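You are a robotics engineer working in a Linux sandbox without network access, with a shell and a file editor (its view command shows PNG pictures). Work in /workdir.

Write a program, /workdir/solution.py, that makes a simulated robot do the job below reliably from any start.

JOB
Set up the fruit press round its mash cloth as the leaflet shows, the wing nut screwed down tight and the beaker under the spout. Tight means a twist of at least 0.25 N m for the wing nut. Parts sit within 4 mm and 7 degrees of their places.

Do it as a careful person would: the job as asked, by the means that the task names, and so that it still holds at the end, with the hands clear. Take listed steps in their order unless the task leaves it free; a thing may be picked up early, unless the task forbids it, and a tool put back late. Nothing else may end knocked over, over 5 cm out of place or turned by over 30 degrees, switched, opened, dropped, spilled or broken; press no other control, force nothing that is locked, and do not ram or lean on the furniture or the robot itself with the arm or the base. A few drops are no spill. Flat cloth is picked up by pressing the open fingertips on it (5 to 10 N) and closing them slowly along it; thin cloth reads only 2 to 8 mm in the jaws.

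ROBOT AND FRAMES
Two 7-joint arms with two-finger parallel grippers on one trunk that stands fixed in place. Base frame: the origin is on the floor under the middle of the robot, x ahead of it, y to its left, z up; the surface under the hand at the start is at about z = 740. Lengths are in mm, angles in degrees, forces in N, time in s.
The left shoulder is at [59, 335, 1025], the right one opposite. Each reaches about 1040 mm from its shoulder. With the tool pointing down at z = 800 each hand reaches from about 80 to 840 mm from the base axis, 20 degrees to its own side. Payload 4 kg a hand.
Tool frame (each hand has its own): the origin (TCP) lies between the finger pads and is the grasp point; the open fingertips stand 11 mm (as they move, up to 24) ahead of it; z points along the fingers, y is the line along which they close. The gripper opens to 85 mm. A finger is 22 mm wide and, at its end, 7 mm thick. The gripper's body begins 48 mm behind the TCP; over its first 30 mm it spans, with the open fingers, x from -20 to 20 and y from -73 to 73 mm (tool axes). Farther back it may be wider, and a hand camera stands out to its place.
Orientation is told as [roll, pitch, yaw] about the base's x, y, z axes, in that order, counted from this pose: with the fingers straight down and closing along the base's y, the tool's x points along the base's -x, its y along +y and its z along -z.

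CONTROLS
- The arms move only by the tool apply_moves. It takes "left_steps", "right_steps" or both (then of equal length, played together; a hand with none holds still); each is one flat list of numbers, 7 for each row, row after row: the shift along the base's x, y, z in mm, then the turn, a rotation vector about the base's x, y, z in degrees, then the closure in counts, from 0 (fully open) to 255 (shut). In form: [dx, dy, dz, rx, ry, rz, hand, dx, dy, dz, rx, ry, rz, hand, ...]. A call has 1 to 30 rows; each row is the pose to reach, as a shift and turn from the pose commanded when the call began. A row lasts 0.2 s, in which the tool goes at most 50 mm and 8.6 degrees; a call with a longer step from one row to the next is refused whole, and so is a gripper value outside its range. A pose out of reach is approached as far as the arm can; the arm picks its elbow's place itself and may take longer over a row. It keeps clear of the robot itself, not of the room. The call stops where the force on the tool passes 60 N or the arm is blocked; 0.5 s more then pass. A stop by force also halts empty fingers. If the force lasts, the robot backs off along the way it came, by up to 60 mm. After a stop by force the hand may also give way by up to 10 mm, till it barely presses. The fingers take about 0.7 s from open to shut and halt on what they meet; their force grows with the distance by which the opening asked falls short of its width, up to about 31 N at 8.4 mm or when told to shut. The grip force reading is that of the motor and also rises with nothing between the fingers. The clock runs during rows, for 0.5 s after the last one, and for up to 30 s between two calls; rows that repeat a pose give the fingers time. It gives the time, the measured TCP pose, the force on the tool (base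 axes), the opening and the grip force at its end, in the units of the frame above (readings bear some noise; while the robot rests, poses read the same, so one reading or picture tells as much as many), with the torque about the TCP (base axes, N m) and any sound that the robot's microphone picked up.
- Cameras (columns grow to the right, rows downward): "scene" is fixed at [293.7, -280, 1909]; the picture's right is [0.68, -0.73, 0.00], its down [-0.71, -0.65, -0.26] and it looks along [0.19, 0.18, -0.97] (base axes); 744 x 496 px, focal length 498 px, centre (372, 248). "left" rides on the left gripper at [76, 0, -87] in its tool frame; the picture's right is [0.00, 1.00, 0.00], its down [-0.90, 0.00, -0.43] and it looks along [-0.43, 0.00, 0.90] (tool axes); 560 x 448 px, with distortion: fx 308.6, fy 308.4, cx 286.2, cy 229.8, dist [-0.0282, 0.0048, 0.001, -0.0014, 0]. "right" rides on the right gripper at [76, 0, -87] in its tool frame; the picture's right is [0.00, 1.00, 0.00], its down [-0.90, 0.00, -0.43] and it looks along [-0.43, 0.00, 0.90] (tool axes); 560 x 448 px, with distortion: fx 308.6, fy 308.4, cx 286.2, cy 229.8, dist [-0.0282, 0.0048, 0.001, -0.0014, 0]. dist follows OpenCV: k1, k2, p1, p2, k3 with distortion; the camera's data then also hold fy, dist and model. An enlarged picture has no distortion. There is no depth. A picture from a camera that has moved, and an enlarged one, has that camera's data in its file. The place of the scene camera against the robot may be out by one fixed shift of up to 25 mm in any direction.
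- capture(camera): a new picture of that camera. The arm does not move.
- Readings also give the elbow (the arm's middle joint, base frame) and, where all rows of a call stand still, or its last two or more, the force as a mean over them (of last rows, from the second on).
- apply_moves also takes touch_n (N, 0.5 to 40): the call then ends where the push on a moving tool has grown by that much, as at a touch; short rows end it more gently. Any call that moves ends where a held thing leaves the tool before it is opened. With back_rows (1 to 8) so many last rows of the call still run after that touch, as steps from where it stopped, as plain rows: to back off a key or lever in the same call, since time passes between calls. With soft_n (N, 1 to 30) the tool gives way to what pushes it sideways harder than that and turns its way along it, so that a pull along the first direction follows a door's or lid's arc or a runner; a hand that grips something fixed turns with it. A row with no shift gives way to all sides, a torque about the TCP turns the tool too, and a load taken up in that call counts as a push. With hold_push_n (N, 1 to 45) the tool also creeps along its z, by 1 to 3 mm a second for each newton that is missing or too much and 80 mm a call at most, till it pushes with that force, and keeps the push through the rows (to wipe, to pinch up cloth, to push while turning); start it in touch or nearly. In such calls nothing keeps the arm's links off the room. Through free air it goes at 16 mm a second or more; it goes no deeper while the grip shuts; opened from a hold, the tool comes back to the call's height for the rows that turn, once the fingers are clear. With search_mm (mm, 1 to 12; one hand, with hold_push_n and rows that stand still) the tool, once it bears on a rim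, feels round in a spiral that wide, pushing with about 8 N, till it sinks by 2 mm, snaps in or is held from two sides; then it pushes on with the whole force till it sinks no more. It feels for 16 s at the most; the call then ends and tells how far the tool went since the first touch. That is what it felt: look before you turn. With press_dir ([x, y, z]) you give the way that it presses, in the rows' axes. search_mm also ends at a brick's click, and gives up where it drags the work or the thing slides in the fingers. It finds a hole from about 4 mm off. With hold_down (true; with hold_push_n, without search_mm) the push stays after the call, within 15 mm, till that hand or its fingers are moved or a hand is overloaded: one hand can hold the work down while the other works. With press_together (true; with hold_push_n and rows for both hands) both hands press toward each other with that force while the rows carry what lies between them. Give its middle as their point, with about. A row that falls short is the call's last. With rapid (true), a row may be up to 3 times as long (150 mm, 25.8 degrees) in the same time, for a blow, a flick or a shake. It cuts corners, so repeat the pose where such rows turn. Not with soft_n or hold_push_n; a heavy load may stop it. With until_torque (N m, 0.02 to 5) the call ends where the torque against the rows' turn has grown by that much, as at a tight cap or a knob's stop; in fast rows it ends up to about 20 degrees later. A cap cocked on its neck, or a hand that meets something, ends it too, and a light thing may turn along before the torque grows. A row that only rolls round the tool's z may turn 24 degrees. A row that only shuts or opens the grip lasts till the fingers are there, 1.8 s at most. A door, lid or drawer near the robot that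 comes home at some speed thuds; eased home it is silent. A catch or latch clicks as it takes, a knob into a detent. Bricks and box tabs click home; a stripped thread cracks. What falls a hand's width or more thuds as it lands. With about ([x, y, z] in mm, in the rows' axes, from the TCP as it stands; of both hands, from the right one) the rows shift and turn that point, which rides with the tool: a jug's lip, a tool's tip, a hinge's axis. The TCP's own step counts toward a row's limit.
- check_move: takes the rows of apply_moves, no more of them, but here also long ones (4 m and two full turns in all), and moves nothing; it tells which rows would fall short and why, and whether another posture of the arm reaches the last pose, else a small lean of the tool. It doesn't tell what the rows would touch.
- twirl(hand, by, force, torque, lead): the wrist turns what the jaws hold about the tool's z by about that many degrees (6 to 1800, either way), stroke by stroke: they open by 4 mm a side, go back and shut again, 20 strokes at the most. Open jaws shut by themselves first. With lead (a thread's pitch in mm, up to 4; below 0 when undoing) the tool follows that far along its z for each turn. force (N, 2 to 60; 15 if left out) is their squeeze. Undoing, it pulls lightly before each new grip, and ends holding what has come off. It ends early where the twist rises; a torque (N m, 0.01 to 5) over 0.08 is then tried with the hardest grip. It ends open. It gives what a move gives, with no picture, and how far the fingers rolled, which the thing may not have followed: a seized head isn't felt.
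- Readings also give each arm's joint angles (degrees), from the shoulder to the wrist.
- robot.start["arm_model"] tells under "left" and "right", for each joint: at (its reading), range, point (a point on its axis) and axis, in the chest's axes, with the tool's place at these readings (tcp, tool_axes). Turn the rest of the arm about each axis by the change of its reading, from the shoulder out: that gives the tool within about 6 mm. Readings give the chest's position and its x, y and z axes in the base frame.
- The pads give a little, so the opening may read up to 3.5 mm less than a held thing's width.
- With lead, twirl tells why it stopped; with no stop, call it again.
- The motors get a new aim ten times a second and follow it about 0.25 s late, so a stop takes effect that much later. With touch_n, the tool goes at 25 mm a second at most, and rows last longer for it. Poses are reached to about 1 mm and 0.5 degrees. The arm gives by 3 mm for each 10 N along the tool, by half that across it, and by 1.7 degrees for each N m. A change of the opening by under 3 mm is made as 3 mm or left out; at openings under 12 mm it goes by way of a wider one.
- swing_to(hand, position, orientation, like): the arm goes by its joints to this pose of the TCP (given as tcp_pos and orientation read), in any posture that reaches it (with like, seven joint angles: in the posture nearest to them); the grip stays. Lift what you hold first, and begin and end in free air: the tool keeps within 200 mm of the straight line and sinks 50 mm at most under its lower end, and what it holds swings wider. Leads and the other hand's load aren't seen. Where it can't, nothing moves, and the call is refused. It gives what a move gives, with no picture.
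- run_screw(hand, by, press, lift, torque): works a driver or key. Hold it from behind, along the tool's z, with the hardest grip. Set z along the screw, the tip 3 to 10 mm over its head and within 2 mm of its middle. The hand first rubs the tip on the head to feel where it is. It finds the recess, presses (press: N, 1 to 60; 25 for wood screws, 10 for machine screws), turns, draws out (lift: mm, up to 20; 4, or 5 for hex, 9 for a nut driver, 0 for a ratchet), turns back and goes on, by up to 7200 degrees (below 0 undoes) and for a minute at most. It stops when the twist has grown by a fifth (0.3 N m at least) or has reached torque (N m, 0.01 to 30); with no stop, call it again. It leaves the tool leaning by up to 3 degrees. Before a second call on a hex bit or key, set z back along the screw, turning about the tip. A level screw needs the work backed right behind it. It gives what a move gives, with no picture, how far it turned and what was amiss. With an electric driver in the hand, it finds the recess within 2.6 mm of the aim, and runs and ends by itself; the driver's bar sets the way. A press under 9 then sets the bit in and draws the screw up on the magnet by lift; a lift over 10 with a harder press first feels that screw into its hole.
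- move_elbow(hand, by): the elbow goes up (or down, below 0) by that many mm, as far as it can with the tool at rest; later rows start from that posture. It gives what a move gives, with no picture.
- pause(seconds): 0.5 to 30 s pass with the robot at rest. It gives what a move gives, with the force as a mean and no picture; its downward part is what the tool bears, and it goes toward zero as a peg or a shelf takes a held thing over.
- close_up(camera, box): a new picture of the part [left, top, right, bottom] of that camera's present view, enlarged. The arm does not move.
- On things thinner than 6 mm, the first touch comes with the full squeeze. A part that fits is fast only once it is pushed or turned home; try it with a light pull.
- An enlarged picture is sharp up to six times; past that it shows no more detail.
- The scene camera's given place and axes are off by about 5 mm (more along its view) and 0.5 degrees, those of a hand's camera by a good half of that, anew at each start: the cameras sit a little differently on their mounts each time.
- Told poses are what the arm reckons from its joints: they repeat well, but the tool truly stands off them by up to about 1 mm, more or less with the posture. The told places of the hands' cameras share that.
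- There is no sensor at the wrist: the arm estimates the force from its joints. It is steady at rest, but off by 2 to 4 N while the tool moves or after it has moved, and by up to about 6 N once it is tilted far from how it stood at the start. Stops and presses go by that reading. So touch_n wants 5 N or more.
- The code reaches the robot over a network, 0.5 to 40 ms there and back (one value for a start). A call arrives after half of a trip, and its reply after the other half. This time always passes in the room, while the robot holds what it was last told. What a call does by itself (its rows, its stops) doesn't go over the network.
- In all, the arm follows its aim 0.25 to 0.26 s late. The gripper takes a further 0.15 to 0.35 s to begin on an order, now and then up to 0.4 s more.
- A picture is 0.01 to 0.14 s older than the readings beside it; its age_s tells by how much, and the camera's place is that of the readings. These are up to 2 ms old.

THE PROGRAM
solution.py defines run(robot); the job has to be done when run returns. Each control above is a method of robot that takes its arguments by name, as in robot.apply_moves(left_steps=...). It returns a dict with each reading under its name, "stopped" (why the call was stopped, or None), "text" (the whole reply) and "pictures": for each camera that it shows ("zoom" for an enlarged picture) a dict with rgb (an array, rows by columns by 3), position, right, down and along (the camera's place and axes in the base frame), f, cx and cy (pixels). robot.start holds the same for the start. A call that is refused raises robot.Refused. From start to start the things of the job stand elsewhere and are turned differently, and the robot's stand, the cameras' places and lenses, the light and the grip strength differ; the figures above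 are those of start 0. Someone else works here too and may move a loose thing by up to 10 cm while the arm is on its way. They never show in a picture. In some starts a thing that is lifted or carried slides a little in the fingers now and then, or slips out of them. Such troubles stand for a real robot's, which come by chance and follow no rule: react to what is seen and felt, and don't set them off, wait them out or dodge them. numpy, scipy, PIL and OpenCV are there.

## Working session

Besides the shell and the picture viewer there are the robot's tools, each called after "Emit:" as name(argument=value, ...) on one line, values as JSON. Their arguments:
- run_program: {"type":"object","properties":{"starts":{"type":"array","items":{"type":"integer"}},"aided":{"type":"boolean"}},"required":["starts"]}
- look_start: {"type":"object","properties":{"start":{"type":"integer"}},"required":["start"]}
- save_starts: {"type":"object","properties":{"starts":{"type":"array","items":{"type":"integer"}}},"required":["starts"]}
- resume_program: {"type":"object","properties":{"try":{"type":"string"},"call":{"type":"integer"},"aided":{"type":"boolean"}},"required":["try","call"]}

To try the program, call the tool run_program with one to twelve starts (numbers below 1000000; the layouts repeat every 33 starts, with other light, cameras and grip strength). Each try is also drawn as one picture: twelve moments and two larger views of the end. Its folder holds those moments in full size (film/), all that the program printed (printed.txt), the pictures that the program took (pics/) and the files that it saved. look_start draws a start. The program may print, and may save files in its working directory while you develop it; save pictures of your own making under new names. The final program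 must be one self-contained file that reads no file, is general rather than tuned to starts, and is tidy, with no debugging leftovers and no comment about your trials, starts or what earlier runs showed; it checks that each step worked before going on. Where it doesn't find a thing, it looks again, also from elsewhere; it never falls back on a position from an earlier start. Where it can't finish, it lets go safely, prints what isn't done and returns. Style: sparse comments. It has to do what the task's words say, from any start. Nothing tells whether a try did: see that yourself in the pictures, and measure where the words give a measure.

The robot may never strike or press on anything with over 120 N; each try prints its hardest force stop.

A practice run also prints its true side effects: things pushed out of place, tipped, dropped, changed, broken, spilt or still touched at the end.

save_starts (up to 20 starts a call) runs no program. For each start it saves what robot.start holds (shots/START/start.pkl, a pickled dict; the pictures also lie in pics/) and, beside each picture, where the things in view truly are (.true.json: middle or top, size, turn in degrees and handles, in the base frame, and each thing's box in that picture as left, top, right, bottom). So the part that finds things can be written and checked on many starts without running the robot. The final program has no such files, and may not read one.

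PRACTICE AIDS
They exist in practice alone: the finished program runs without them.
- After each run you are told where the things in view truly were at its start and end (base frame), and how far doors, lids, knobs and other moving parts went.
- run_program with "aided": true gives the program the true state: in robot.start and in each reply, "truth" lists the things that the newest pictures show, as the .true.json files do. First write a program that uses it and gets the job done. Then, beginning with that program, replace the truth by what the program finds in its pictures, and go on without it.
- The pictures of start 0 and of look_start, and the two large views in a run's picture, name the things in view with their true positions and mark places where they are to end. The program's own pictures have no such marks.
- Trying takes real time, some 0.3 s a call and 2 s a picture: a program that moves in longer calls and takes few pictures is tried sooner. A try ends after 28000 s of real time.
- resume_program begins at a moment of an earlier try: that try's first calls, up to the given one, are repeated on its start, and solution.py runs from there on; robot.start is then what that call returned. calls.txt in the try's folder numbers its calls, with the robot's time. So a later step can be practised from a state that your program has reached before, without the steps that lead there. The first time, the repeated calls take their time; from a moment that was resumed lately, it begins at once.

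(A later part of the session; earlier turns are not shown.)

```bash
cd /workdir && cat src/10_geom.py src/20_parts.py src/25_hand.py
```

```text
"""Sets up the fruit press: basket, staples, boards, blocks, plate, wing nut and beaker."""
import contextlib
import functools
import itertools
import re

import cv2
import numpy as np
from numpy.linalg import inv as inverse
from scipy.ndimage import map_coordinates
from scipy.sparse.csgraph import dijkstra
from scipy.spatial import ConvexHull, cKDTree
from scipy.spatial.transform import Rotation

TABLE = 740.0
FAR = 72.0
UP = np.array([0.0, 0.0, 1.0])
DOWNWARD = np.diag([-1.0, 1.0, -1.0])
np.set_printoptions(suppress=True, linewidth=200, precision=2)  # dev
note = print  # dev
sketch = mark = lambda *a, **k: None  # dev


# ---------------------------------------------------------------- poses (4 x 4, mm and degrees)

def unit(v):
    v = np.asarray(v, float)
    return v / np.maximum(np.linalg.norm(v, axis=-1, keepdims=True), 1e-12)


def shift(x=0.0, y=0.0, z=0.0):
    T = np.eye(4)
    T[:3, 3] = x, y, z
    return T


def turn(x=0.0, y=0.0, z=0.0):
    T = np.eye(4)
    T[:3, :3] = Rotation.from_rotvec([x, y, z], degrees=True).as_matrix()
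    return T


def apply(T, points):
    return np.asarray(points, float) @ T[:3, :3].T + T[:3, 3]


def difference(A, B):
    """Shift and rotation vector, in the base's axes, that take pose A to pose B."""
    return np.r_[B[:3, 3] - A[:3, 3], Rotation.from_matrix(B[:3, :3] @ A[:3, :3].T).as_rotvec(degrees=True)]


def moved(T, step):
    out = turn(*step[3:]) @ T
    out[:3, 3] = T[:3, 3] + step[:3]
    return out


def raised(T, dz):
    return shift(z=dz) @ T


def heading(T):
    return np.degrees(np.arctan2(T[1, 0], T[0, 0]))


def tilt(T):
    return np.degrees(np.arccos(np.clip(T[2, 2], -1, 1)))


def wrap(angle, period=360.0):
    return (angle + period / 2) % period - period / 2


def arc(radius, start=0.0, end=360.0, count=36, centre=(0.0, 0.0)):
    a = np.radians(np.linspace(start, end, count, endpoint=end - start != 360))
    return np.c_[radius * np.cos(a), radius * np.sin(a)] + centre


def rectangle(x0, x1, y0, y1):
    return np.array([[x0, y0], [x1, y0], [x1, y1], [x0, y1]], float)


# ---------------------------------------------------------------- shapes

class Shape:
    """A rigid thing: samples of its edges, for fitting, and convex solids, for hiding and outlines."""

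    def __init__(self, spacing=2.0):
        self.spacing = spacing
        self.rows, self.solids, self.paints = [], [], []

    def edge(self, a, b, n1, n2, soft=False):
        a, b = np.asarray(a, float), np.asarray(b, float)
        length = np.linalg.norm(b - a)
        count = max(1, int(round(length / self.spacing)))
        for s in (np.arange(count) + 0.5) / count:
            self.rows.append(np.r_[a + s * (b - a), unit(b - a), n1, n2, soft, length / count])

    def prism(self, outline, z0, z1, T=np.eye(4), paint=None, edges="tbs"):
        """Outline (anticlockwise; clockwise for a hole) drawn out along z, with top, bottom and side edges."""
        outline = np.asarray(outline, float)
        low, high = (apply(T, np.c_[outline, np.full(len(outline), z)]) for z in (z0, z1))
        axis = T[:3, 2]
        normals = unit(np.cross(np.roll(low, -1, 0) - low, axis))
        for i in range(len(outline)):
            j = (i + 1) % len(outline)
            if "t" in edges:
                self.edge(high[i], high[j], normals[i], axis)
            if "b" in edges:
                self.edge(low[i], low[j], normals[i], -axis)
            if "s" in edges:
                self.edge(low[j], high[j], normals[i], normals[j], normals[i] @ normals[j] > 0.9)
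        if paint:
            self.solid(np.r_[low, high], paint)

    def solid(self, corners, paint):
        self.solids.append(np.asarray(corners, float))
        self.paints.append(paint)

    def finish(self):
        rows = np.array(self.rows).reshape(-1, 14)
        self.points, self.tangents, self.n1, self.n2 = (rows[:, i:i + 3] for i in (0, 3, 6, 9))
        self.soft, self.lengths = rows[:, 12] > 0, rows[:, 13]
        planes = [np.unique(ConvexHull(s).equations.round(5), axis=0) for s in self.solids]
        self.planes = np.concatenate(planes)
        self.firsts = np.cumsum([0] + [len(p) for p in planes[:-1]])
        self.corners = np.concatenate(self.solids)
        ends = np.cumsum([len(s) for s in self.solids])
        self.parts = [slice(end - len(s), end) for end, s in zip(ends, self.solids)]
        self.low, self.high = self.corners.min(0), self.corners.max(0)
        self.middle = (self.low + self.high) / 2
        self.radius = np.linalg.norm(self.corners - self.middle, axis=1).max()
        return self

    def hides(self, points, eye, margin=0.0):
        """Whether the solids, grown by margin, lie between these points and the eye (own frame)."""
        depth = points @ self.planes[:, :3].T + self.planes[:, 3] - margin
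        rate = (eye - points) @ self.planes[:, :3].T
        t = -depth / np.where(np.abs(rate) < 1e-9, 1e-9, rate)
        enter = np.maximum.reduceat(np.where(rate <= -1e-9, t, 0.0), self.firsts, axis=1)
        leave = np.minimum.reduceat(np.where(rate > -1e-9, t, 1.0), self.firsts, axis=1)
        return (np.maximum(enter, 0) < np.minimum(leave, 1)).any(1)

    def field(self):
        """A grid of the distance to the solids, out to FAR, and its spacing."""
        step = max(1.5, self.radius / 65)
        grid = np.full(((self.high - self.low + 2 * FAR) / step).astype(int) + 2, FAR, np.float32)
        for corners, planes in zip(self.solids, np.split(self.planes.astype(np.float32), self.firsts[1:])):
            first, last = (corners.min(0) - self.low) // step, (corners.max(0) - self.low + 2 * FAR) // step + 1
            box = tuple(slice(int(a), int(b)) for a, b in zip(first, last))
            x, y, z = ((axis * step + low - FAR).astype(np.float32) for axis, low in zip(np.ogrid[box], self.low))
            depth = functools.reduce(np.maximum, ((a * x + b * y) + (c * z + d) for a, b, c, d in planes))
            out = [np.maximum(np.maximum(c.min() - axis, axis - c.max()), 0) for axis, c in zip((x, y, z), corners.T)]
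            beyond = np.sqrt(out[0] ** 2 + out[1] ** 2 + out[2] ** 2)
            grid[box] = np.minimum(grid[box], np.where(beyond > 0, np.maximum(depth, beyond), depth))
        return grid, step

    def distance(self, points):
        """A lower bound of the distance from the points (own frame) to the solids."""
        grid, step = self.field
        return map_coordinates(grid, ((points - self.low + FAR) / step).T, order=1, cval=FAR)

    def facing(self, eye):
        """Indices of the edge samples that an eye (own frame) can see."""
        sight = unit(eye - self.points)
        a, b = (sight * self.n1).sum(1), (sight * self.n2).sum(1)
        show = np.where(self.soft, a * b < 0, np.maximum(a, b) > 0.05)
        show &= np.abs((sight * self.tangents).sum(1)) < 0.97
        index = np.flatnonzero(show)
        lifted = self.points[index] + 0.3 * unit(self.n1[index] + self.n2[index])
        return index[~self.hides(lifted, eye, -0.05)]


# ---------------------------------------------------------------- the parts (z up, origin at the bottom)

ON_EDGE = turn(x=90)
TRAY_FLOOR, CLOTH_TOP, SPINDLE_TOP = 78.0, 148.0, 246.0
LUG_HOLE, LUG_TOP = np.array([10.0, 76.0]), 84.0
NOTCH, BATTEN_TOP = 24.0, 26.0
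BEAKER_SPOT = np.array([0.0, -126.0, 14.0])


def base_shape():
    """Origin on the spindle's axis; the spout points along -y."""
    shape = Shape(5.0)
    shape.prism(rectangle(-115, 115, -165, 110), 0, 12, paint="wood", edges="ts")
    shape.prism(rectangle(-113, 113, -163, 108), 12, 14, paint="wood", edges="")
    for angle in (90, 210, 330):
        shape.prism(rectangle(78, 112, -12, 12), 14, 18, turn(z=angle), "red", edges="")
        shape.prism(rectangle(74, 96, -8, 8), 18, 74, turn(z=angle), "red", edges="")
    shape.prism(arc(94, count=24), 73, TRAY_FLOOR, paint="red", edges="")
    outer, inner = arc(97, -85, 265, 25), arc(92, -85, 265, 25)
    for k in range(24):
        shape.prism([inner[k], outer[k], outer[k + 1], inner[k + 1]], TRAY_FLOOR, 93, paint="red", edges="")
    shape.prism(np.r_[arc(96.9, -85, 265, 61), arc(91.6, 265, -85, 61)], TRAY_FLOOR, 93, edges="t")
    shape.prism(rectangle(-9.5, 9.5, -112.5, -95), 75, 86, paint="red", edges="ts")
    shape.solid(np.r_[np.c_[arc(53.2, count=20), np.full(20, TRAY_FLOOR)], np.c_[arc(53.2, count=20), np.full(20, 138)],
                      np.c_[arc(47, count=20), np.full(20, CLOTH_TOP)]], "cloth")
    shape.spacing = 2.0
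    shape.prism(arc(6.9, count=24), CLOTH_TOP, SPINDLE_TOP - 3, paint="steel", edges="s")
    shape.prism(arc(5.2, count=16), SPINDLE_TOP - 3, SPINDLE_TOP + 0.4, paint="steel", edges="t")
    return shape.finish()


def basket_shape():
    """Origin on the basket's axis; the middle stave stands on +x."""
    shape = Shape(3.0)
    for k in range(-3, 4):
        shape.prism(rectangle(56.3, 63.1, -10.4, 10.4), 0, 92, turn(z=25.2 * k), "wood")
    hoop = arc(63.9, -86, 86, 15)
    for z0, z1 in ((12, 26), (69, 83)):
        for a, b in zip(hoop, hoop[1:]):
            shape.prism([0.98 * a, a, b, 0.98 * b], z0, z1, paint="steel", edges="")
            for z, way in ((z0, -UP), (z1, UP)):
                shape.edge(np.r_[a, z], np.r_[b, z], np.r_[unit(a + b), 0], way)
    shape.spacing = 1.5
    for k in (1, -1):
        add_lug(shape, shift(*LUG_HOLE * [1, k], LUG_TOP) @ turn(z=90 - 90 * k))
    return shape.finish()


def add_lug(shape, T=np.eye(4)):
    """Origin at the mouth of the hole; the lug points along +y."""
    shape.prism(rectangle(-8, 8, -11.5, 7.9), -10.8, 0, T, "steel")
    shape.prism(arc(3.35, count=16)[::-1], -10.8, 0, T, edges="t")
    return shape


def add_bar(shape, z0, z1, notched_below, T):
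    top = [(40, z1), (33.5, z1), (32, z1 - 3), (16, z1 - 3), (14.5, z1)]
    top += [(-x, z) for x, z in top[::-1]]
    bottom = [(-x, z0 + z1 - z) for x, z in top] if notched_below else [(-40, z0), (40, z0)]
    shape.prism(bottom + top, -7, 7, T @ ON_EDGE)
    shape.prism(rectangle(-40, 40, z0 + 3 * notched_below, z1 - 3), -7, 7, T @ ON_EDGE, "wood", edges="")
    for x0, x1 in ((-40, -33.5), (-14.5, 14.5), (33.5, 40)):
        shape.prism(rectangle(x0, x1, z0, z1), -7, 7, T @ ON_EDGE, "wood", edges="")


def board_shape():
    """Origin at the middle of the full disc; the round side is +x."""
    shape = Shape(2.0)
    rim = arc(55, -89.5, 89.5, 25)
    shape.prism(np.r_[rim, [(0.4, 8), (7.8, 8), (7.8, -8), (0.4, -8)]], 0, 11.8)
    shape.prism(arc(55, -81.8, 81.8, 15), 0, 11.8, paint="wood", edges="")
    for k in (1, -1):
        shape.prism(rectangle(0.4, 8, *sorted((8 * k, 54.5 * k))), 0, 11.8, paint="wood", edges="")
    add_bar(shape, 11.8, BATTEN_TOP, False, shift(NOTCH) @ turn(z=90))
    return shape.finish()


def block_shape():
    shape = Shape(1.5)
    add_bar(shape, 0, 20, True, np.eye(4))
    return shape.finish()


def plate_shape():
    shape = Shape()
    shape.prism(arc(37, count=48), 0, 8, paint="red")
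    shape.prism(arc(15, count=32), 8, 20, paint="red")
    shape.prism(arc(7.8, count=24)[::-1], 0, 20, edges="t")
    return shape.finish()


def nut_shape():
    shape = Shape(1.2)
    shape.prism(arc(13.8, count=32), 0, 18, paint="dark")
    shape.prism(arc(8.4, count=24)[::-1], 0, 18, edges="t")
    for angle in (0, 180):
        wing = [(12.5, 3.8), (35.4, 9.4), (39.5, 25.7), (31, 29.5), (12.5, 16)]
        shape.prism(wing, -3.85, 3.85, turn(z=angle) @ ON_EDGE, "dark")
    return shape.finish()


def staple_shape():
    """Origin under the middle of the head."""
    shape = Shape(0.8)
    side = [(1.8, 0), (3, 1.2), (3, 14.8), (1.8, 16)]
    shape.prism(side + [(-y, z) for y, z in side[::-1]], -14.8, 14.8, turn(z=90) @ ON_EDGE, "green")
    for x in (-10, 10):
        shape.prism(arc(2.0, count=16, centre=(x, 0)), -22, 0, paint="steel", edges="sb")
    return shape.finish()


def box_shape(outline, height, spacing=100.0):
    shape = Shape(spacing)
    shape.prism(outline, 0, height, paint="wood")
    return shape.finish()


def beaker_shape():
    shape = Shape()
    shape.prism(arc(25), 0, 49.8, edges="bs")
    shape.prism(arc(25), 0, 3, paint="white", edges="")
    ring = arc(1, count=18)
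    for a, b in zip(ring, np.roll(ring, -1, 0)):
        shape.prism([22 * a, 25 * a, 25 * b, 22 * b], 3, 49.8, paint="white", edges="")
        shape.prism([21.9 * a, 25.8 * a, 25.8 * b, 21.9 * b], 49.8, 52.5, paint="blue", edges="")
    shape.prism(arc(25.8), 49.8, 52.5, edges="tb")
    shape.prism(arc(21.9)[::-1], 49.8, 52.5, edges="t")
    return shape.finish()


def leaflet_shape():
    """Origin at the middle of the sheet's lower edge; it leans back along +x."""
    shape = Shape(8.0)
    shape.prism(rectangle(0, 3, -212, 212), 0, 299, turn(y=30), "paper")
    return shape.finish()


class Kind:
    """A sort of thing: its shape, telling colours, the turn after which it looks the same, and its count.

    Its rests are the poses in which it can lie on a level top: upright, and toppled by each of the given turns.
    """

    def __init__(self, name, shape, paints, period, count, least_area, least_score=0.3, topples=()):
        self.name, self.shape, self.paints = name, shape, paints
        self.period, self.count, self.least_area, self.least_score = period, count, least_area, least_score
        self.rests = [shift(*-apply(T, shape.middle)[:2], -apply(T, shape.corners)[:, 2].min()) @ T
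                      for T in (np.eye(4), *topples)]


BASE = Kind("press base", base_shape(), ["red", "wood"], 360, 1, 6000, 0.12)
LEAFLET = Kind("leaflet", leaflet_shape(), ["paper"], 360, 1, 15000, 0.12)
BASKET = Kind("basket half", basket_shape(), ["wood"], 360, 2, 1200, 0.22, [turn(y=90), turn(y=-91.4)])
HOLDER = Kind("staple block", box_shape(rectangle(-58, 58, -20, 20), 30, 2.5), ["wood"], 180, 1, 2000)
BOARD = Kind("half board", board_shape(), ["wood"], 360, 2, 2000)
BLOCK = Kind("notched block", block_shape(), ["wood"], 180, 4, 500, 0.24, [ON_EDGE])
PLATE = Kind("pressure plate", plate_shape(), ["red"], 15, 1, 1500)
BEAKER = Kind("beaker", beaker_shape(), ["blue"], 15, 1, 40, 0.2, [turn(x=89), turn(x=180)])
NUT = Kind("wing nut", nut_shape(), ["dark"], 180, 1, 300, 0.15,
           [ON_EDGE, turn(x=131), turn(y=14) @ ON_EDGE, turn(y=-14) @ ON_EDGE])
STAPLE = Kind("staple", staple_shape(), ["green"], 180, 2, 60, 0.2, [ON_EDGE])
LUG = Kind("lug", add_lug(Shape(0.8)).finish(), [], 360, 0, 0)
UNSEEN = Kind("whatever stands on the table", box_shape(rectangle(380, 1200, -800, 800), 265), [], 360, 0, 0)
LOOSE = (BASKET, HOLDER, BOARD, PLATE, BLOCK, BEAKER, NUT)


class Thing:
    def __init__(self, kind, pose):
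        self.kind, self.shape, self.pose = kind, kind.shape, pose
        self.place, self.bad_grips = None, []

    @property
    def toppled(self):
        return min(tilt(self.pose @ same) for same in likenesses(self.kind)) > 25


def likenesses(kind):
    """The turns of a part after which it looks the same."""
    turns = [turn(z=yaw) for yaw in range(0, 360, kind.period)]
    return turns + [T @ shift(z=20) @ turn(x=180) for T in turns] if kind is BLOCK else turns


# ---------------------------------------------------------------- the robot's own geometry

SHOULDER = np.array([60.0, 330.0, 1024.7])
UPPER_ARM, FOREARM, HAND_LENGTH = 421.0, 314.3, 309.5
LENS = np.array([76.0, 0.0, -87.0])
LENS_TILT = 25.5
OPEN = 85.2
SIDES = {"left": 1, "right": -1}


def fingertip(gap):
    """How far the fingertips stand ahead of the TCP at this opening."""
    return np.sqrt(57.0 ** 2 - (37.0 - (OPEN - gap) / 2) ** 2) - 32.4


def finger_outlines(gap):
    """Outlines in the tool's (y, z), with their half widths along x, of one finger's pieces."""
    y, z = gap / 2, fingertip(gap)
    swing = np.radians(45.0 * (OPEN - gap) / OPEN - 7)
    knuckle = np.array([30.6 + 31.7 * np.cos(swing), -83.0 + 31.7 * np.sin(swing)])
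    joint = np.array([y + 6.0, z - 44.0])
    return [(rectangle(y, y + 7, z - 37.5, z), 11.0),
            (rectangle(y + 7, y + 13.5, z - 42, z - 6.5), 8.5),
            (np.array([(y + 13.5, z - 39), (y + 13.5, z - 54), (y + 28, z - 54), (y + 28, z - 44.5)]), 13.5),
            (np.r_[arc(6.5, count=8, centre=(y + 25, z - 50)), arc(6.5, count=8, centre=knuckle)], 13.5),
            (np.r_[arc(6.0, count=8, centre=joint), arc(6.0, count=8, centre=(13, -77))], 15.5)]


@functools.lru_cache(maxsize=None)
def gripper_shape(gap):
    """The fingers as the hand's own camera sees them."""
    shape = Shape(1.5)
    for side in (0, 180):
        frame = turn(z=side) @ turn(z=90) @ turn(x=90)
        for outline, half in finger_outlines(gap):
            shape.prism(outline, -half, half, frame, "dark", edges="")
    shape.prism(rectangle(-20, 20, -38, 38), -100, -48, paint="dark", edges="")
    return shape.finish()


@functools.lru_cache(maxsize=None)
def gripper_balls(gap):
    """Balls (x, y, z, radius) in the tool's frame that stand for the hand, its camera and the wrist."""
    balls = []
    for outline, half in finger_outlines(gap):
        ring = outline[ConvexHull(outline).vertices]
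        for a, b in zip(ring, np.roll(ring, -1, 0)):
            for s in np.arange(0, 1, 1 / np.ceil(np.linalg.norm(b - a) / 8)):
                y, z = a + s * (b - a)
                balls += [(x, k * y, z, 0) for x in (-half, 0, half) for k in (1, -1)]
    for z, width, half in ((-54, 18, 13.5), (-66, 27, 13.5), (-78, 35, 13.5), (-92, 32, 10)):
        balls += [(x, y, z, 6) for x in (-half, half) for y in np.linspace(-width, width, 7)]
    balls += [(x, y, -108, 9) for x, y in arc(29, count=12)]
    balls += [(-44, y, z, 13) for y in (-7, 7) for z in (-93, -116)]
    balls += [(82, 0, -100, 22), (55, 0, -116, 9), (60, -22, -160, 28), (60, 22, -160, 28)]
    balls += [(0, 0, -z, 42) for z in range(140, 320, 28)]
    return np.array(balls, float)


def posture(side, poses):
    """Wrist distance, the last three joint angles and the elbow for these tool poses, elbow up."""
    mirror = np.array([1.0, side, 1.0])
    axes = poses[..., :3, :3] * mirror[:, None] * mirror
    wrist = poses[..., :3, 3] * mirror - HAND_LENGTH * axes[..., 2] - SHOULDER
    span = np.linalg.norm(wrist, axis=-1)
    out = unit(wrist)
    rise = unit(UP - out[..., 2:] * out)
    cos = np.clip((UPPER_ARM ** 2 + span ** 2 - FOREARM ** 2) / (2 * UPPER_ARM * span), -1, 1)[..., None]
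    elbow = UPPER_ARM * (cos * out + np.sqrt(1 - cos ** 2) * rise)
    fore, hinge = unit(wrist - elbow), np.cross(rise, out)
    local = np.stack([np.cross(hinge, fore), hinge, fore], -2) @ (axes * [-1, -1, 1])
    roll = np.degrees(np.arctan2(local[..., 1, 2], local[..., 0, 2]))
    bend = np.degrees(np.arccos(np.clip(local[..., 2, 2], -1, 1)))
    spin = np.degrees(np.arctan2(local[..., 2, 1], -local[..., 2, 0]))
    return span, roll, bend, spin, (elbow + SHOULDER) * mirror


def strain(side, poses, in_passing=False):
    """Zero for a pose that comes easily to the arm, one at the edge of what it should be asked."""
    span, roll, bend, spin, _ = posture(side, poses)
    terms = [np.interp(span, (660, 718, 726, 729, 800), (0, 0.9, 1, 1.12, 3)), (310 - span) / 40,
             (bend - 100) / 12, (35 - bend) / 20, (np.abs(roll) - 70) / 35]
    if in_passing:
        return np.maximum(np.max(terms, axis=0), 0) / 1.12
    return np.maximum(np.max(terms + [(np.abs(spin) - 140) / 27], axis=0), 0)


def bearing(side, position):
    return np.degrees(np.arctan2(position[..., 1] - side * SHOULDER[1], position[..., 0] - SHOULDER[0]))


def to_course(side, pose, last_joint=None):
    """Position, spin and lean of a pose; the spin counts from the wrist's stop, so blends never cross it."""
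    pointing = pose[:3, 2]
    lean = Rotation.from_rotvec(unit(np.cross(-UP, pointing)) * np.arccos(np.clip(-pointing[2], -1, 1)))
    yaw = heading(lean.inv().as_matrix() @ pose[:3, :3] @ DOWNWARD)
    rough = 180 - side * (posture(side, pose)[3] if last_joint is None else last_joint)
    spin = rough + wrap(yaw - bearing(side, pose[:3, 3]) - rough)
    return np.r_[pose[:3, 3], spin, (lean.as_rotvec(degrees=True) @ turn(z=yaw)[:3, :3])[:2]]


def from_course(side, courses):
    courses = np.atleast_2d(courses)
    yaw = courses[:, 3] + bearing(side, courses[:, :3])
    turns = (Rotation.from_rotvec(yaw[:, None] * UP, degrees=True)
             * Rotation.from_rotvec(np.c_[courses[:, 4:], np.zeros(len(courses))], degrees=True))
    poses = np.tile(np.eye(4), (len(courses), 1, 1))
    poses[:, :3, :3] = turns.as_matrix() @ DOWNWARD
    poses[:, :3, 3] = courses[:, :3]
    return poses


def tool_pose(position, yaw, pitch=0.0):
    pose = shift(*position) @ turn(z=yaw) @ turn(y=pitch)
    pose[:3, :3] = pose[:3, :3] @ DOWNWARD
    return pose


def viewpoint(target, distance, yaw, elevation, above_centre=8.0):
    """The tool pose whose camera looks at the target from this distance, heading and elevation."""
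    pose = tool_pose((0, 0, 0), yaw, LENS_TILT - 90 + elevation - above_centre)
    eye = target - distance * (turn(z=yaw) @ turn(y=elevation))[:3, 0]
    pose[:3, 3] = eye - pose[:3, :3] @ LENS
    return pose
```

```bash
cd /workdir && cat src/30_view.py src/35_fit.py
```

```text
# ---------------------------------------------------------------- pictures

def ramp(x, low, high):
    return np.clip((x - low) / (high - low), 0, 1)


def contrast(change):
    """The size of a change of colour, with hue counting for more than brightness."""
    grey = change.mean(-1, keepdims=True)
    return np.sqrt(grey[..., 0] ** 2 + 2.0 * ((change - grey) ** 2).sum(-1))


class Camera:
    """What has been learnt of a camera: how it sits on its mount, where the tool is, and its colour cast."""

    def __init__(self):
        self.mount, self.tool_offsets, self.casts = np.eye(4), [], []

    @property
    def tool(self):
        first = self.tool_offsets[0]
        return moved(first, np.mean([difference(first, offset) for offset in self.tool_offsets[:8]], 0))


class View:
    """A picture and the pose of its camera, whose axes are right, down and along."""

    def __init__(self, picture, camera):
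        self.camera = camera
        self.rgb = np.asarray(picture["rgb"])
        self.height, self.width = self.rgb.shape[:2]
        self.told = np.eye(4)
        axes = np.array([picture[k] for k in ("right", "down", "along")], float).T
        self.told[:3, :3] = Rotation.from_matrix(axes).as_matrix()
        self.told[:3, 3] = picture["position"]
        self.focal = np.array([picture["f"], picture.get("fy", picture["f"])], float)
        self.centre = np.array([picture["cx"], picture["cy"]], float)
        self.dist = picture.get("dist")
        self.tones = cv2.GaussianBlur(self.rgb.astype(np.float32) + 4, (0, 0), 0.8)
        self.screens, self.edge_cache = [], {}

    @property
    def pose(self):
        return self.told @ self.camera.mount

    @property
    def eye(self):
        return self.pose[:3, 3]

    def project(self, points):
        local = apply(inverse(self.pose), points)
        x, y = np.moveaxis(local[..., :2] / np.maximum(local[..., 2:], 1.0), -1, 0)
        if self.dist is not None:
            k1, k2, p1, p2, k3 = self.dist
            r2 = np.minimum(x * x + y * y, 3.0)
            g = 1 + r2 * (k1 + r2 * (k2 + r2 * k3))
            x, y = (x * g + 2 * p1 * x * y + p2 * (r2 + 2 * x * x), y * g + p1 * (r2 + 2 * y * y) + 2 * p2 * x * y)
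        return np.stack([x, y], -1) * self.focal + self.centre

    def scale(self, point):
        """Pixels to the millimetre at this point."""
        return self.focal[0] / max((point - self.eye) @ self.pose[:3, 2], 30.0)

    def at_height(self, pixel, z):
        """The point at this height that shows in this pixel."""
        aim = np.array(pixel, float)
        for _ in range(3):
            ray = self.pose[:3, :3] @ np.r_[(aim - self.centre) / self.focal, 1]
            aim += pixel - self.project(self.eye + 100 * ray)
        return self.eye + ray * (z - self.eye[2]) / min(ray[2], -1e-3)

    def inside(self, pixels, border=2):
        return ((pixels > border) & (pixels < [self.width - border, self.height - border])).all(-1)

    def read(self, image, pixels):
        grid = (pixels - 0.5).astype(np.float32)
        return cv2.remap(image, grid[..., 0], grid[..., 1], cv2.INTER_LINEAR, borderMode=cv2.BORDER_REPLICATE)

    def hidden(self, points, screens):
        out = np.zeros(len(points), bool)
        for shape, pose, margin in screens:
            back = inverse(pose)
            local, eye = apply(back, points), apply(back, self.eye)
            sight = eye - local
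            along = np.clip(((shape.middle - local) * sight).sum(1) / (sight * sight).sum(1), 0, 1)
            near = np.linalg.norm(local + along[:, None] * sight - shape.middle, axis=1) < shape.radius + margin
            near &= ~out
            if near.any():
                out[near] = shape.hides(local[near], eye, margin)
        return out

    def visible(self, shape, pose, screens=()):
        index = shape.facing(apply(inverse(pose), self.eye))
        points = apply(pose, shape.points[index])
        ahead = (points - self.eye) @ self.pose[:3, 2] > 20
        keep = ahead & self.inside(self.project(points))
        index, points = index[keep], points[keep]
        return index[~self.hidden(points, list(screens) + self.screens)]

    def profiles(self, shape, pose, index, reach):
        """Pixels and normals of these edge samples, and contrast and brightness across each, pixel by pixel."""
        points = apply(pose, shape.points[index])
        pixels = self.project(points)
        along = unit(self.project(points + 0.5 * shape.tangents[index] @ pose[:3, :3].T) - pixels)
        across = along[:, ::-1] * [1, -1]
        grid = pixels[:, None] + np.arange(-reach - 1, reach + 2)[:, None] * across[:, None]
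        tones = sum(self.read(self.tones, grid + s * along[:, None]) for s in (-1.5, 0, 1.5)) / 3
        return pixels, across, contrast((tones[:, 2:] - tones[:, :-2]) / 2), tones[:, 1:-1].mean(2)

    def edge_maps(self, tolerance):
        """For eight directions, how surely (out of 255) an edge runs that way within this many pixels."""
        if 0 not in self.edge_cache:
            dx, dy = (cv2.Sobel(np.sqrt(self.tones), cv2.CV_32F, *order) / 8 for order in ((1, 0), (0, 1)))
            angles = np.arange(8, dtype=np.float32) * np.float32(np.pi / 8)
            strength = np.array([contrast(dy * np.cos(a) - dx * np.sin(a)) for a in angles])
            sureness = ramp(strength, 0.08, 0.6) * (strength / (strength.max(0) + 1e-6)) ** 6
            self.edge_cache[0] = (255 * sureness).astype(np.uint8)
        if tolerance not in self.edge_cache:
            disc = cv2.getStructuringElement(cv2.MORPH_ELLIPSE, (2 * tolerance + 1,) * 2)
            self.edge_cache[tolerance] = np.array([cv2.GaussianBlur(cv2.dilate(m, disc), (0, 0), 0.6 * tolerance)
                                                   for m in self.edge_cache[0]])
        return self.edge_cache[tolerance]

    def learn_cast(self):
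        """The table's colour, taken from the bluer part of what lies at its height."""
        grid = np.mgrid[400:800:8, -500:500:8, TABLE:TABLE + 1].reshape(3, -1).T
        grid = grid[self.inside(self.project(grid))]
        grid = grid[~self.hidden(grid, self.screens)]
        if len(grid) > 200:
            tones = self.read(cv2.blur(self.rgb, (5, 5)), self.project(grid)[None])[0] + 8.0
            warmth = tones[:, 0] / tones[:, 2]
            low, high = np.percentile(warmth, [10, 40])
            self.camera.casts.append(np.median(tones[(warmth >= low) & (warmth <= high)], 0))

    def colours(self):
        """For each paint, how likely each pixel is to show it."""
        smooth = cv2.GaussianBlur(self.rgb.astype(np.float32), (0, 0), 0.6) + 8
        tones = np.log(smooth / np.median(self.camera.casts, 0).astype(np.float32))
        light, rg, gb = tones.mean(2), tones[..., 0] - tones[..., 1], tones[..., 1] - tones[..., 2]
        red = ramp(rg - gb, 0.2, 0.4)
        green = ramp(-rg, 0.1, 0.25) * ramp(gb, 0.05, 0.2)
        bleached = 0.14 * ramp(smooth.max(2), 215, 255)
        wood = ramp(rg + gb + bleached, 0.27, 0.45) * (1 - red) * (1 - green)
        blue = ramp(-rg - gb, 0.1, 0.3)
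        plain = (1 - red) * (1 - green) * (1 - wood) * (1 - blue)
        table = (plain > 0.5) & (np.abs(light) < 0.45)
        light = light - (np.median(light[table]) if table.any() else 0)
        share, around, hue = (cv2.blur(plain * image, (91, 91)) for image in (1, light, rg))
        shade = np.minimum(around / (share + 0.01), 0) - light
        warmer = ramp(cv2.GaussianBlur(plain * (rg - hue / (share + 0.01)), (0, 0), 1.2), 0.004, 0.022)
        dark = plain * (0.55 * ramp(shade, 0.2, 0.55) * (1 - warmer) + warmer * ramp(shade, -0.1, 0.2))
        return dict(red=red, green=green, wood=wood, blue=blue, dark=dark,
                    paper=np.maximum(ramp(light, 0.1, 0.3), red + wood))

    def paint(self, shape, pose, canvas, inks, scale=1.0, corner=(0, 0)):
        """Fills the outline of each solid on the canvas with its ink, the lowest first."""
        points = apply(pose, shape.corners)
        depths = (points - self.eye) @ self.pose[:3, 2]
        pixels = ((self.project(points) - corner) * scale - 0.5).clip(-4000, 4000)
        pixels = np.round(pixels * 16).astype(np.int32)
        for k in np.argsort([points[part, 2].mean() for part in shape.parts]):
            part = shape.parts[k]
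            if depths[part].max() > 25:
                cv2.fillConvexPoly(canvas, cv2.convexHull(pixels[part][depths[part] > 5]), inks[k], shift=4)
        return canvas

    def clear_of(self, screens):
        """One where neither the fingers nor these other things show."""
        free = np.ones((self.height, self.width), np.uint8)
        for shape, pose, _ in list(screens) + self.screens:
            self.paint(shape, pose, free, [0] * len(shape.parts))
        return cv2.erode(free, np.ones((5, 5), np.uint8)).astype(np.float32)


# ---------------------------------------------------------------- fitting shapes to pictures

ON_TABLE = np.array([8, 8, 0.1, 0.03, 0.03, 8])
TOPPLED = np.array([8, 8, 1.0, 3.0, 3.0, 8])
SURENESS = 0.1  # mm: one picture never places a thing better than this, however many edges it shows


def edge_pull(view, shape, pose, index, blur):
    """How far each edge sample is from an edge of the picture, its weight, and how that changes as it moves."""
    points = apply(pose, shape.points[index])
    scale = view.scale(apply(pose, shape.middle))
    blur = max(blur * scale, 0.9)
    reach = int(2.2 * blur + 3)
    pixels, across, strength, brightness = view.profiles(shape, pose, index, reach)
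    before, middle, after = strength[:, :-2], strength[:, 1:-1], strength[:, 2:]
    peaks = np.where((middle >= before) & (middle > after), ramp(middle / np.sqrt(brightness[:, 1:-1]), 0.12, 1.2), 0)
    offsets = np.arange(1 - reach, reach) + np.clip(
        0.5 * (before - after) / np.minimum(before - 2 * middle + after, -1e-6), -0.5, 0.5)
    votes = np.sqrt(peaks) * np.exp(-0.5 * (offsets / blur) ** 2)
    best = np.arange(len(index)), votes.argmax(1)
    trust = votes[best] ** 2 / (votes.sum(1) + 0.05)
    length = np.minimum(shape.lengths[index] * scale / 10, 1)
    weights = trust * length / (0.15 + 0.25 * blur ** 2 + (0.15 * scale) ** 2)
    weights /= 1 + weights.sum() * (SURENESS * scale) ** 2
    slopes = np.stack([((view.project(points + 0.05 * e) - pixels) * across).sum(1) for e in np.eye(3)], 1) / 0.05
    return offsets[best], weights, slopes, points, votes[best]


def twist_rows(slopes, points, frame):
    return np.c_[slopes @ frame[:3, :3], np.radians(np.cross(points - frame[:3, 3], slopes)) @ frame[:3, :3]]


def nudge(frame, twist):
    """The motion that shifts and turns things along and about the axes of this frame."""
    return frame @ moved(np.eye(4), twist) @ inverse(frame)


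def refine(views, things, spread, screens, frame, reach=3.0, twist=np.zeros(6)):
    """The motion, within spread along the frame's axes, that fits these things' edges best, and the fit."""
    for step, blur in enumerate(np.r_[np.geomspace(reach, 0.35, 6), 0.35]):
        motion = nudge(frame, twist)
        if step in (0, 3):
            seen = [(view, thing, view.visible(thing.shape, motion @ thing.pose, screens + screens_of(things, thing)))
                    for view in views for thing in things]
        normal, target, votes = np.diag(1 / spread ** 2), -twist / spread ** 2, []
        for view, thing, index in seen:
            if len(index) > 3:
                offsets, weights, slopes, points, vote = edge_pull(view, thing.shape, motion @ thing.pose, index, blur)
                rows = twist_rows(slopes, points, shift(*(frame[:3, :3] @ twist[:3])) @ frame)
                normal, target = normal + rows.T @ (rows * weights[:, None]), target + rows.T @ (weights * offsets)
                votes.append(vote)
        if not votes:
            return np.eye(4), 0.0
        twist = twist + np.linalg.solve(normal, target)
    return nudge(frame, twist), np.concatenate(votes).mean()


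def leeway(thing):
    return TOPPLED if thing.toppled and thing.kind not in (BLOCK, STAPLE) else ON_TABLE


def settle(views, thing, screens, spread=None, reach=3.0):
    """Fits a thing that lies still to the views; tells how well its edges fit."""
    spread = leeway(thing) if spread is None else spread
    frame = shift(*apply(thing.pose, thing.shape.middle))
    motion, fit = refine(views, [thing], spread, screens, frame, reach)
    thing.pose = motion @ thing.pose
    return fit


def sweep(views, shape, poses, axes, extent, step, screens):
    """Of these poses, shifted by up to extent along two axes, the one whose edges fit the views best."""
    offsets = np.arange(-extent, extent + 0.1, step)
    shifts = np.stack(np.meshgrid(offsets, offsets), -1).reshape(-1, 2) @ axes
    found = []
    for pose in poses:
        total, count = np.zeros(len(shifts)), 20
        for view in views:
            index = view.visible(shape, pose, screens)
            index = index[::1 + len(index) // 200]
            if len(index):
                points = apply(pose, shape.points[index])
                along = view.project(points + 0.5 * shape.tangents[index] @ pose[:3, :3].T) - view.project(points)
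                ways = np.round(np.arctan2(along[:, 1], along[:, 0]) * 8 / np.pi).astype(int) % 8
                maps = view.edge_maps(int(np.clip(0.6 * step * view.scale(apply(pose, shape.middle)), 1, 8)))
                pixels = view.project(points + shifts[:, None]).clip(0, [view.width - 1, view.height - 1]).astype(int)
                total, count = total + maps[ways, pixels[..., 1], pixels[..., 0]].sum(1), count + len(index)
        found.append((total.max() / count, shift(*shifts[total.argmax()]) @ pose))
    return max(found, key=lambda entry: entry[0])[1]


def sweep_table(views, thing, screens, extent, angle, step=2.0):
    about = shift(*apply(thing.pose, thing.shape.middle))
    poses = [nudge(about, [0, 0, 0, 0, 0, yaw]) @ thing.pose for yaw in range(-angle, angle + 1, 6)]
    thing.pose = sweep(views, thing.shape, poses, np.eye(3)[:2], extent, step, screens)


def calibrate(views, things, slack=0.0):
    """Fits the cameras' mounts together with the poses of the things, which may show up to slack out of place."""
    cameras = list(dict.fromkeys(view.camera for view in views))
    seen = []
    for view, (k, thing) in itertools.product(views, enumerate(things)):
        screens = screens_of(things, thing)
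        index = view.visible(thing.shape, thing.pose, screens)
        if len(index) > 20:
            shown = thing.pose
            if slack:
                shown = sweep([view], thing.shape, [shown], view.pose[:3, :2].T, slack, 1.5, screens)
            seen.append((view, k, index, shown[:3, 3] - thing.pose[:3, 3]))
    spread = np.r_[np.tile([3, 3, 5, 0.4, 0.4, 0.4], len(cameras)), np.tile(ON_TABLE, len(things))]
    total = np.zeros(len(spread))
    for step, blur in enumerate((2.5, 3.0, 2.5, 2.0, 1.5, 1.0, 0.7, 0.5, 0.35, 0.35)):
        normal, target = np.diag(1 / spread ** 2), -total / spread ** 2
        frames = [shift(*thing.pose[:3, 3]) for thing in things]
        for view, k, index, lead in seen:
            lead = lead * (step == 0)
            offsets, weights, slopes, points, _ = edge_pull(view, things[k].shape, shift(*lead) @ things[k].pose, index, blur)
            rows = np.c_[-twist_rows(slopes, points, view.pose), twist_rows(slopes, points, frames[k])]
            columns = (6 * np.array([[cameras.index(view.camera)], [len(cameras) + k]]) + np.arange(6)).ravel()
            normal[np.ix_(columns, columns)] += rows.T @ (rows * weights[:, None])
            target[columns] += rows.T @ (weights * (offsets + slopes @ lead))
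        changes = np.linalg.solve(normal, target)
        total += changes
        for camera, change in zip(cameras, changes.reshape(-1, 6)):
            camera.mount = camera.mount @ moved(np.eye(4), change)
        for thing, frame, change in zip(things, frames, changes.reshape(-1, 6)[len(cameras):]):
            thing.pose = nudge(frame, change) @ thing.pose


def screens_of(things, but=None):
    return [(thing.shape, thing.pose, 0.3) for thing in things if thing is not but]


# ---------------------------------------------------------------- finding things by colour and outline

class Patch:
    """The part of a view round some pixels, shrunk so that outlines can be matched against it quickly."""

    def __init__(self, view, kind, free, pixel, scale, slack=0.0):
        self.view, self.kind = view, kind
        self.scale = min(1.0, 40 / (kind.shape.radius * scale))
        self.half = int(1.45 * kind.shape.radius * scale * self.scale) + 6
        self.slack = int(slack * self.scale)
        size = 2 * (self.half + self.slack)
        warp = np.c_[np.eye(2) * self.scale, size / 2 - 0.5 + (0.5 - np.asarray(pixel)) * self.scale]

        def cut(image):
            return cv2.warpAffine(cv2.GaussianBlur(image, (0, 0), 0.4 / self.scale), warp, (size, size))

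        self.pixel, self.free = np.asarray(pixel), cut(free)
        self.maps = {paint: cut(view.colours[paint] * free) for paint in kind.paints}

    def masks(self, pose):
        inks = [1 + (self.kind.paints.index(p) + 1 if p in self.kind.paints else 0) for p in self.kind.shape.paints]
        canvas = np.zeros((2 * self.half,) * 2, np.uint8)
        corner = self.view.project(apply(pose, self.kind.shape.middle)) - self.half / self.scale
        self.view.paint(self.kind.shape, pose, canvas, inks, self.scale, corner)
        near = cv2.dilate((canvas > 0).astype(np.float32), np.ones((3, 3), np.uint8))
        ring = cv2.dilate(near, np.ones((7, 7), np.uint8)) - near
        return [(canvas == k + 2).astype(np.float32) for k in range(len(self.kind.paints))], ring

    def match(self, pose):
        """The best score that this pose reaches when shifted over the table, and the shifted pose."""
        masks, ring = self.masks(pose)
        area = sum(mask.sum() for mask in masks) + 1e-6
        score = sum(cv2.matchTemplate(2 * self.maps[paint] - self.free, mask, cv2.TM_CCORR)
                    for paint, mask in zip(self.kind.paints, masks)) / area
        score -= cv2.matchTemplate(sum(self.maps.values()), ring, cv2.TM_CCORR) / (ring.sum() + 1e-6)
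        _, best, _, place = cv2.minMaxLoc(score)
        middle = apply(pose, self.kind.shape.middle)
        found = self.view.at_height(self.pixel + (np.array(place) - self.slack) / self.scale, middle[2])
        return best, shift(*(found - middle)) @ pose


def colour_fit(views, kind, pose, screens):
    """How well the colours in and round the outline fit, and in how many whole views that was seen."""
    total = count = 0.0
    for view in views:
        middle = apply(pose, kind.shape.middle)
        if (middle - view.eye) @ view.pose[:3, 2] > 40 and view.inside(view.project(middle), -60):
            patch = Patch(view, kind, view.clear_of(screens), view.project(middle), view.scale(middle))
            masks, ring = patch.masks(pose)
            shown = sum((mask * patch.free).sum() for mask in masks)
            if shown > 3:
                inside = sum((mask * patch.maps[paint]).sum() for paint, mask in zip(kind.paints, masks)) / shown
                outside = (ring * sum(patch.maps.values())).sum() / max((ring * patch.free).sum(), 0.3 * ring.sum())
                share = (shown / sum(mask.sum() for mask in masks)) ** 2
                total, count = total + share * (inside - outside), count + share
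    return total / max(count, 1e-6), count


def sightings(view, kind, rests, screens, floor):
    """Scores and poses of the likeliest place of this kind in each patch of its colour."""
    free = view.clear_of(screens)
    marked = (view.colours[kind.paints[0]] * free > 0.5).astype(np.uint8)
    marked = cv2.morphologyEx(marked, cv2.MORPH_CLOSE, np.ones((5, 5), np.uint8))
    for left, top, width, height, area in cv2.connectedComponentsWithStats(marked)[2][1:]:
        pixel = np.array([left + width / 2, top + height / 2])
        middle = view.at_height(pixel, floor + apply(rests[0], kind.shape.middle)[2])
        scale = view.scale(middle)
        if not (280 < middle[0] < 1100 and abs(middle[1]) < 800 and area > kind.least_area * scale ** 2):
            continue
        size = kind.shape.radius * scale
        patch = Patch(view, kind, free, pixel, scale, max(max(width, height) / 2 - 0.4 * size, 0.7 * size))
        for rest in rests:
            period = kind.period if abs(rest[2, 2]) > 0.99 else 360
            best = max((patch.match(shift(*middle[:2], floor) @ turn(z=yaw) @ rest) for yaw in range(0, period, 15)),
                       key=lambda found: found[0])
            if best[0] > 0.15:
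                about = shift(*apply(best[1], kind.shape.middle))
                yield max((patch.match(nudge(about, [0, 0, 0, 0, 0, yaw]) @ best[1]) for yaw in range(-9, 10, 3)),
                          key=lambda found: found[0])


def find(views, kind, count, known, rests, floor=TABLE):
    """Up to count things of this kind that the views show, besides the known ones."""
    found = []
    while len(found) < count:
        screens, scored = screens_of(known + found), []
        seen = [sighting for view in views for sighting in sightings(view, kind, rests, screens, floor)]
        for _, pose in sorted(seen, key=lambda sighting: -sighting[0])[:10 * count * len(rests)]:
            if not any(alike(kind, pose, other.pose) for _, other in scored):
                thing = Thing(kind, pose)
                if kind is NUT or thing.toppled:
                    sweep_table(views, thing, screens, 14, 24)
                edges = settle(views, thing, screens, reach=2 if kind in (NUT, STAPLE) else 5)
                colours, shown = colour_fit(views, kind, thing.pose, screens)
                note(f"  {kind.name} {thing.pose[:2, 3].round()} {heading(thing.pose):.0f} t{tilt(thing.pose):.0f} e{edges:.2f} c{colours:.2f} n{shown:.1f}")  # dev
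                scored.append((edges * colours * min(shown / 0.5, 1), thing))
        before = len(found)
        for score, thing in sorted(scored, key=lambda entry: -entry[0]):
            if score > kind.least_score and len(found) < count and not any(overlap(thing, t) for t in known + found):
                found.append(thing)
        if len(found) == before:
            break
    return found


def find_leaflet(views, known):
    """The leaflet, by the foot of its sheet in a plan of the table pieced together from the views."""
    grid = np.moveaxis(np.mgrid[620:1120:4, -800:800:4, TABLE:TABLE + 1][..., 0], 0, -1)
    total, count = np.zeros(grid.shape[:2]), 0.5
    for view in views:
        pixels = view.project(grid)
        free = view.read(view.clear_of(screens_of(known)), pixels) * view.inside(pixels)
        total, count = total + free * (2 * view.read(view.colours["paper"], pixels) - 1), count + free
    plan = (total / count).astype(np.float32)
    pattern = np.zeros((61, 141), np.float32)
    pattern[24:36, 9:132] = -1
    pattern[30:36, 17:124] = 1
    found = []
    for yaw in range(-30, 31, 2):
        turned = cv2.warpAffine(pattern, cv2.getRotationMatrix2D((70, 30), yaw, 1), pattern.shape[::-1])
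        scores = cv2.filter2D(plan, -1, turned, borderType=cv2.BORDER_CONSTANT)
        place = grid[np.unravel_index(scores.argmax(), scores.shape)]
        found.append((scores.max(), shift(*place) @ turn(z=yaw)))
    leaflet = Thing(LEAFLET, max(found, key=lambda entry: entry[0])[1])
    fit = settle(views, leaflet, screens_of(known), reach=7)
    note(f"  leaflet {leaflet.pose[:2, 3].round()} {heading(leaflet.pose):.0f} {max(f[0] for f in found):.0f} e{fit:.2f}")  # dev
    return [leaflet] if fit > 0.3 else []


def alike(kind, a, b, distance=10, angle=12):
    steps = [difference(a @ same, b) for same in likenesses(kind)]
    return any(np.linalg.norm(s[:3]) < distance and np.linalg.norm(s[3:]) < angle for s in steps)


def overlap(a, b):
    return any((y.shape.distance(apply(inverse(y.pose) @ x.pose, x.shape.points)) < -1).mean() > 0.04
               for x, y in ((a, b), (b, a))) or a.kind is b.kind and alike(a.kind, a.pose, b.pose)
```

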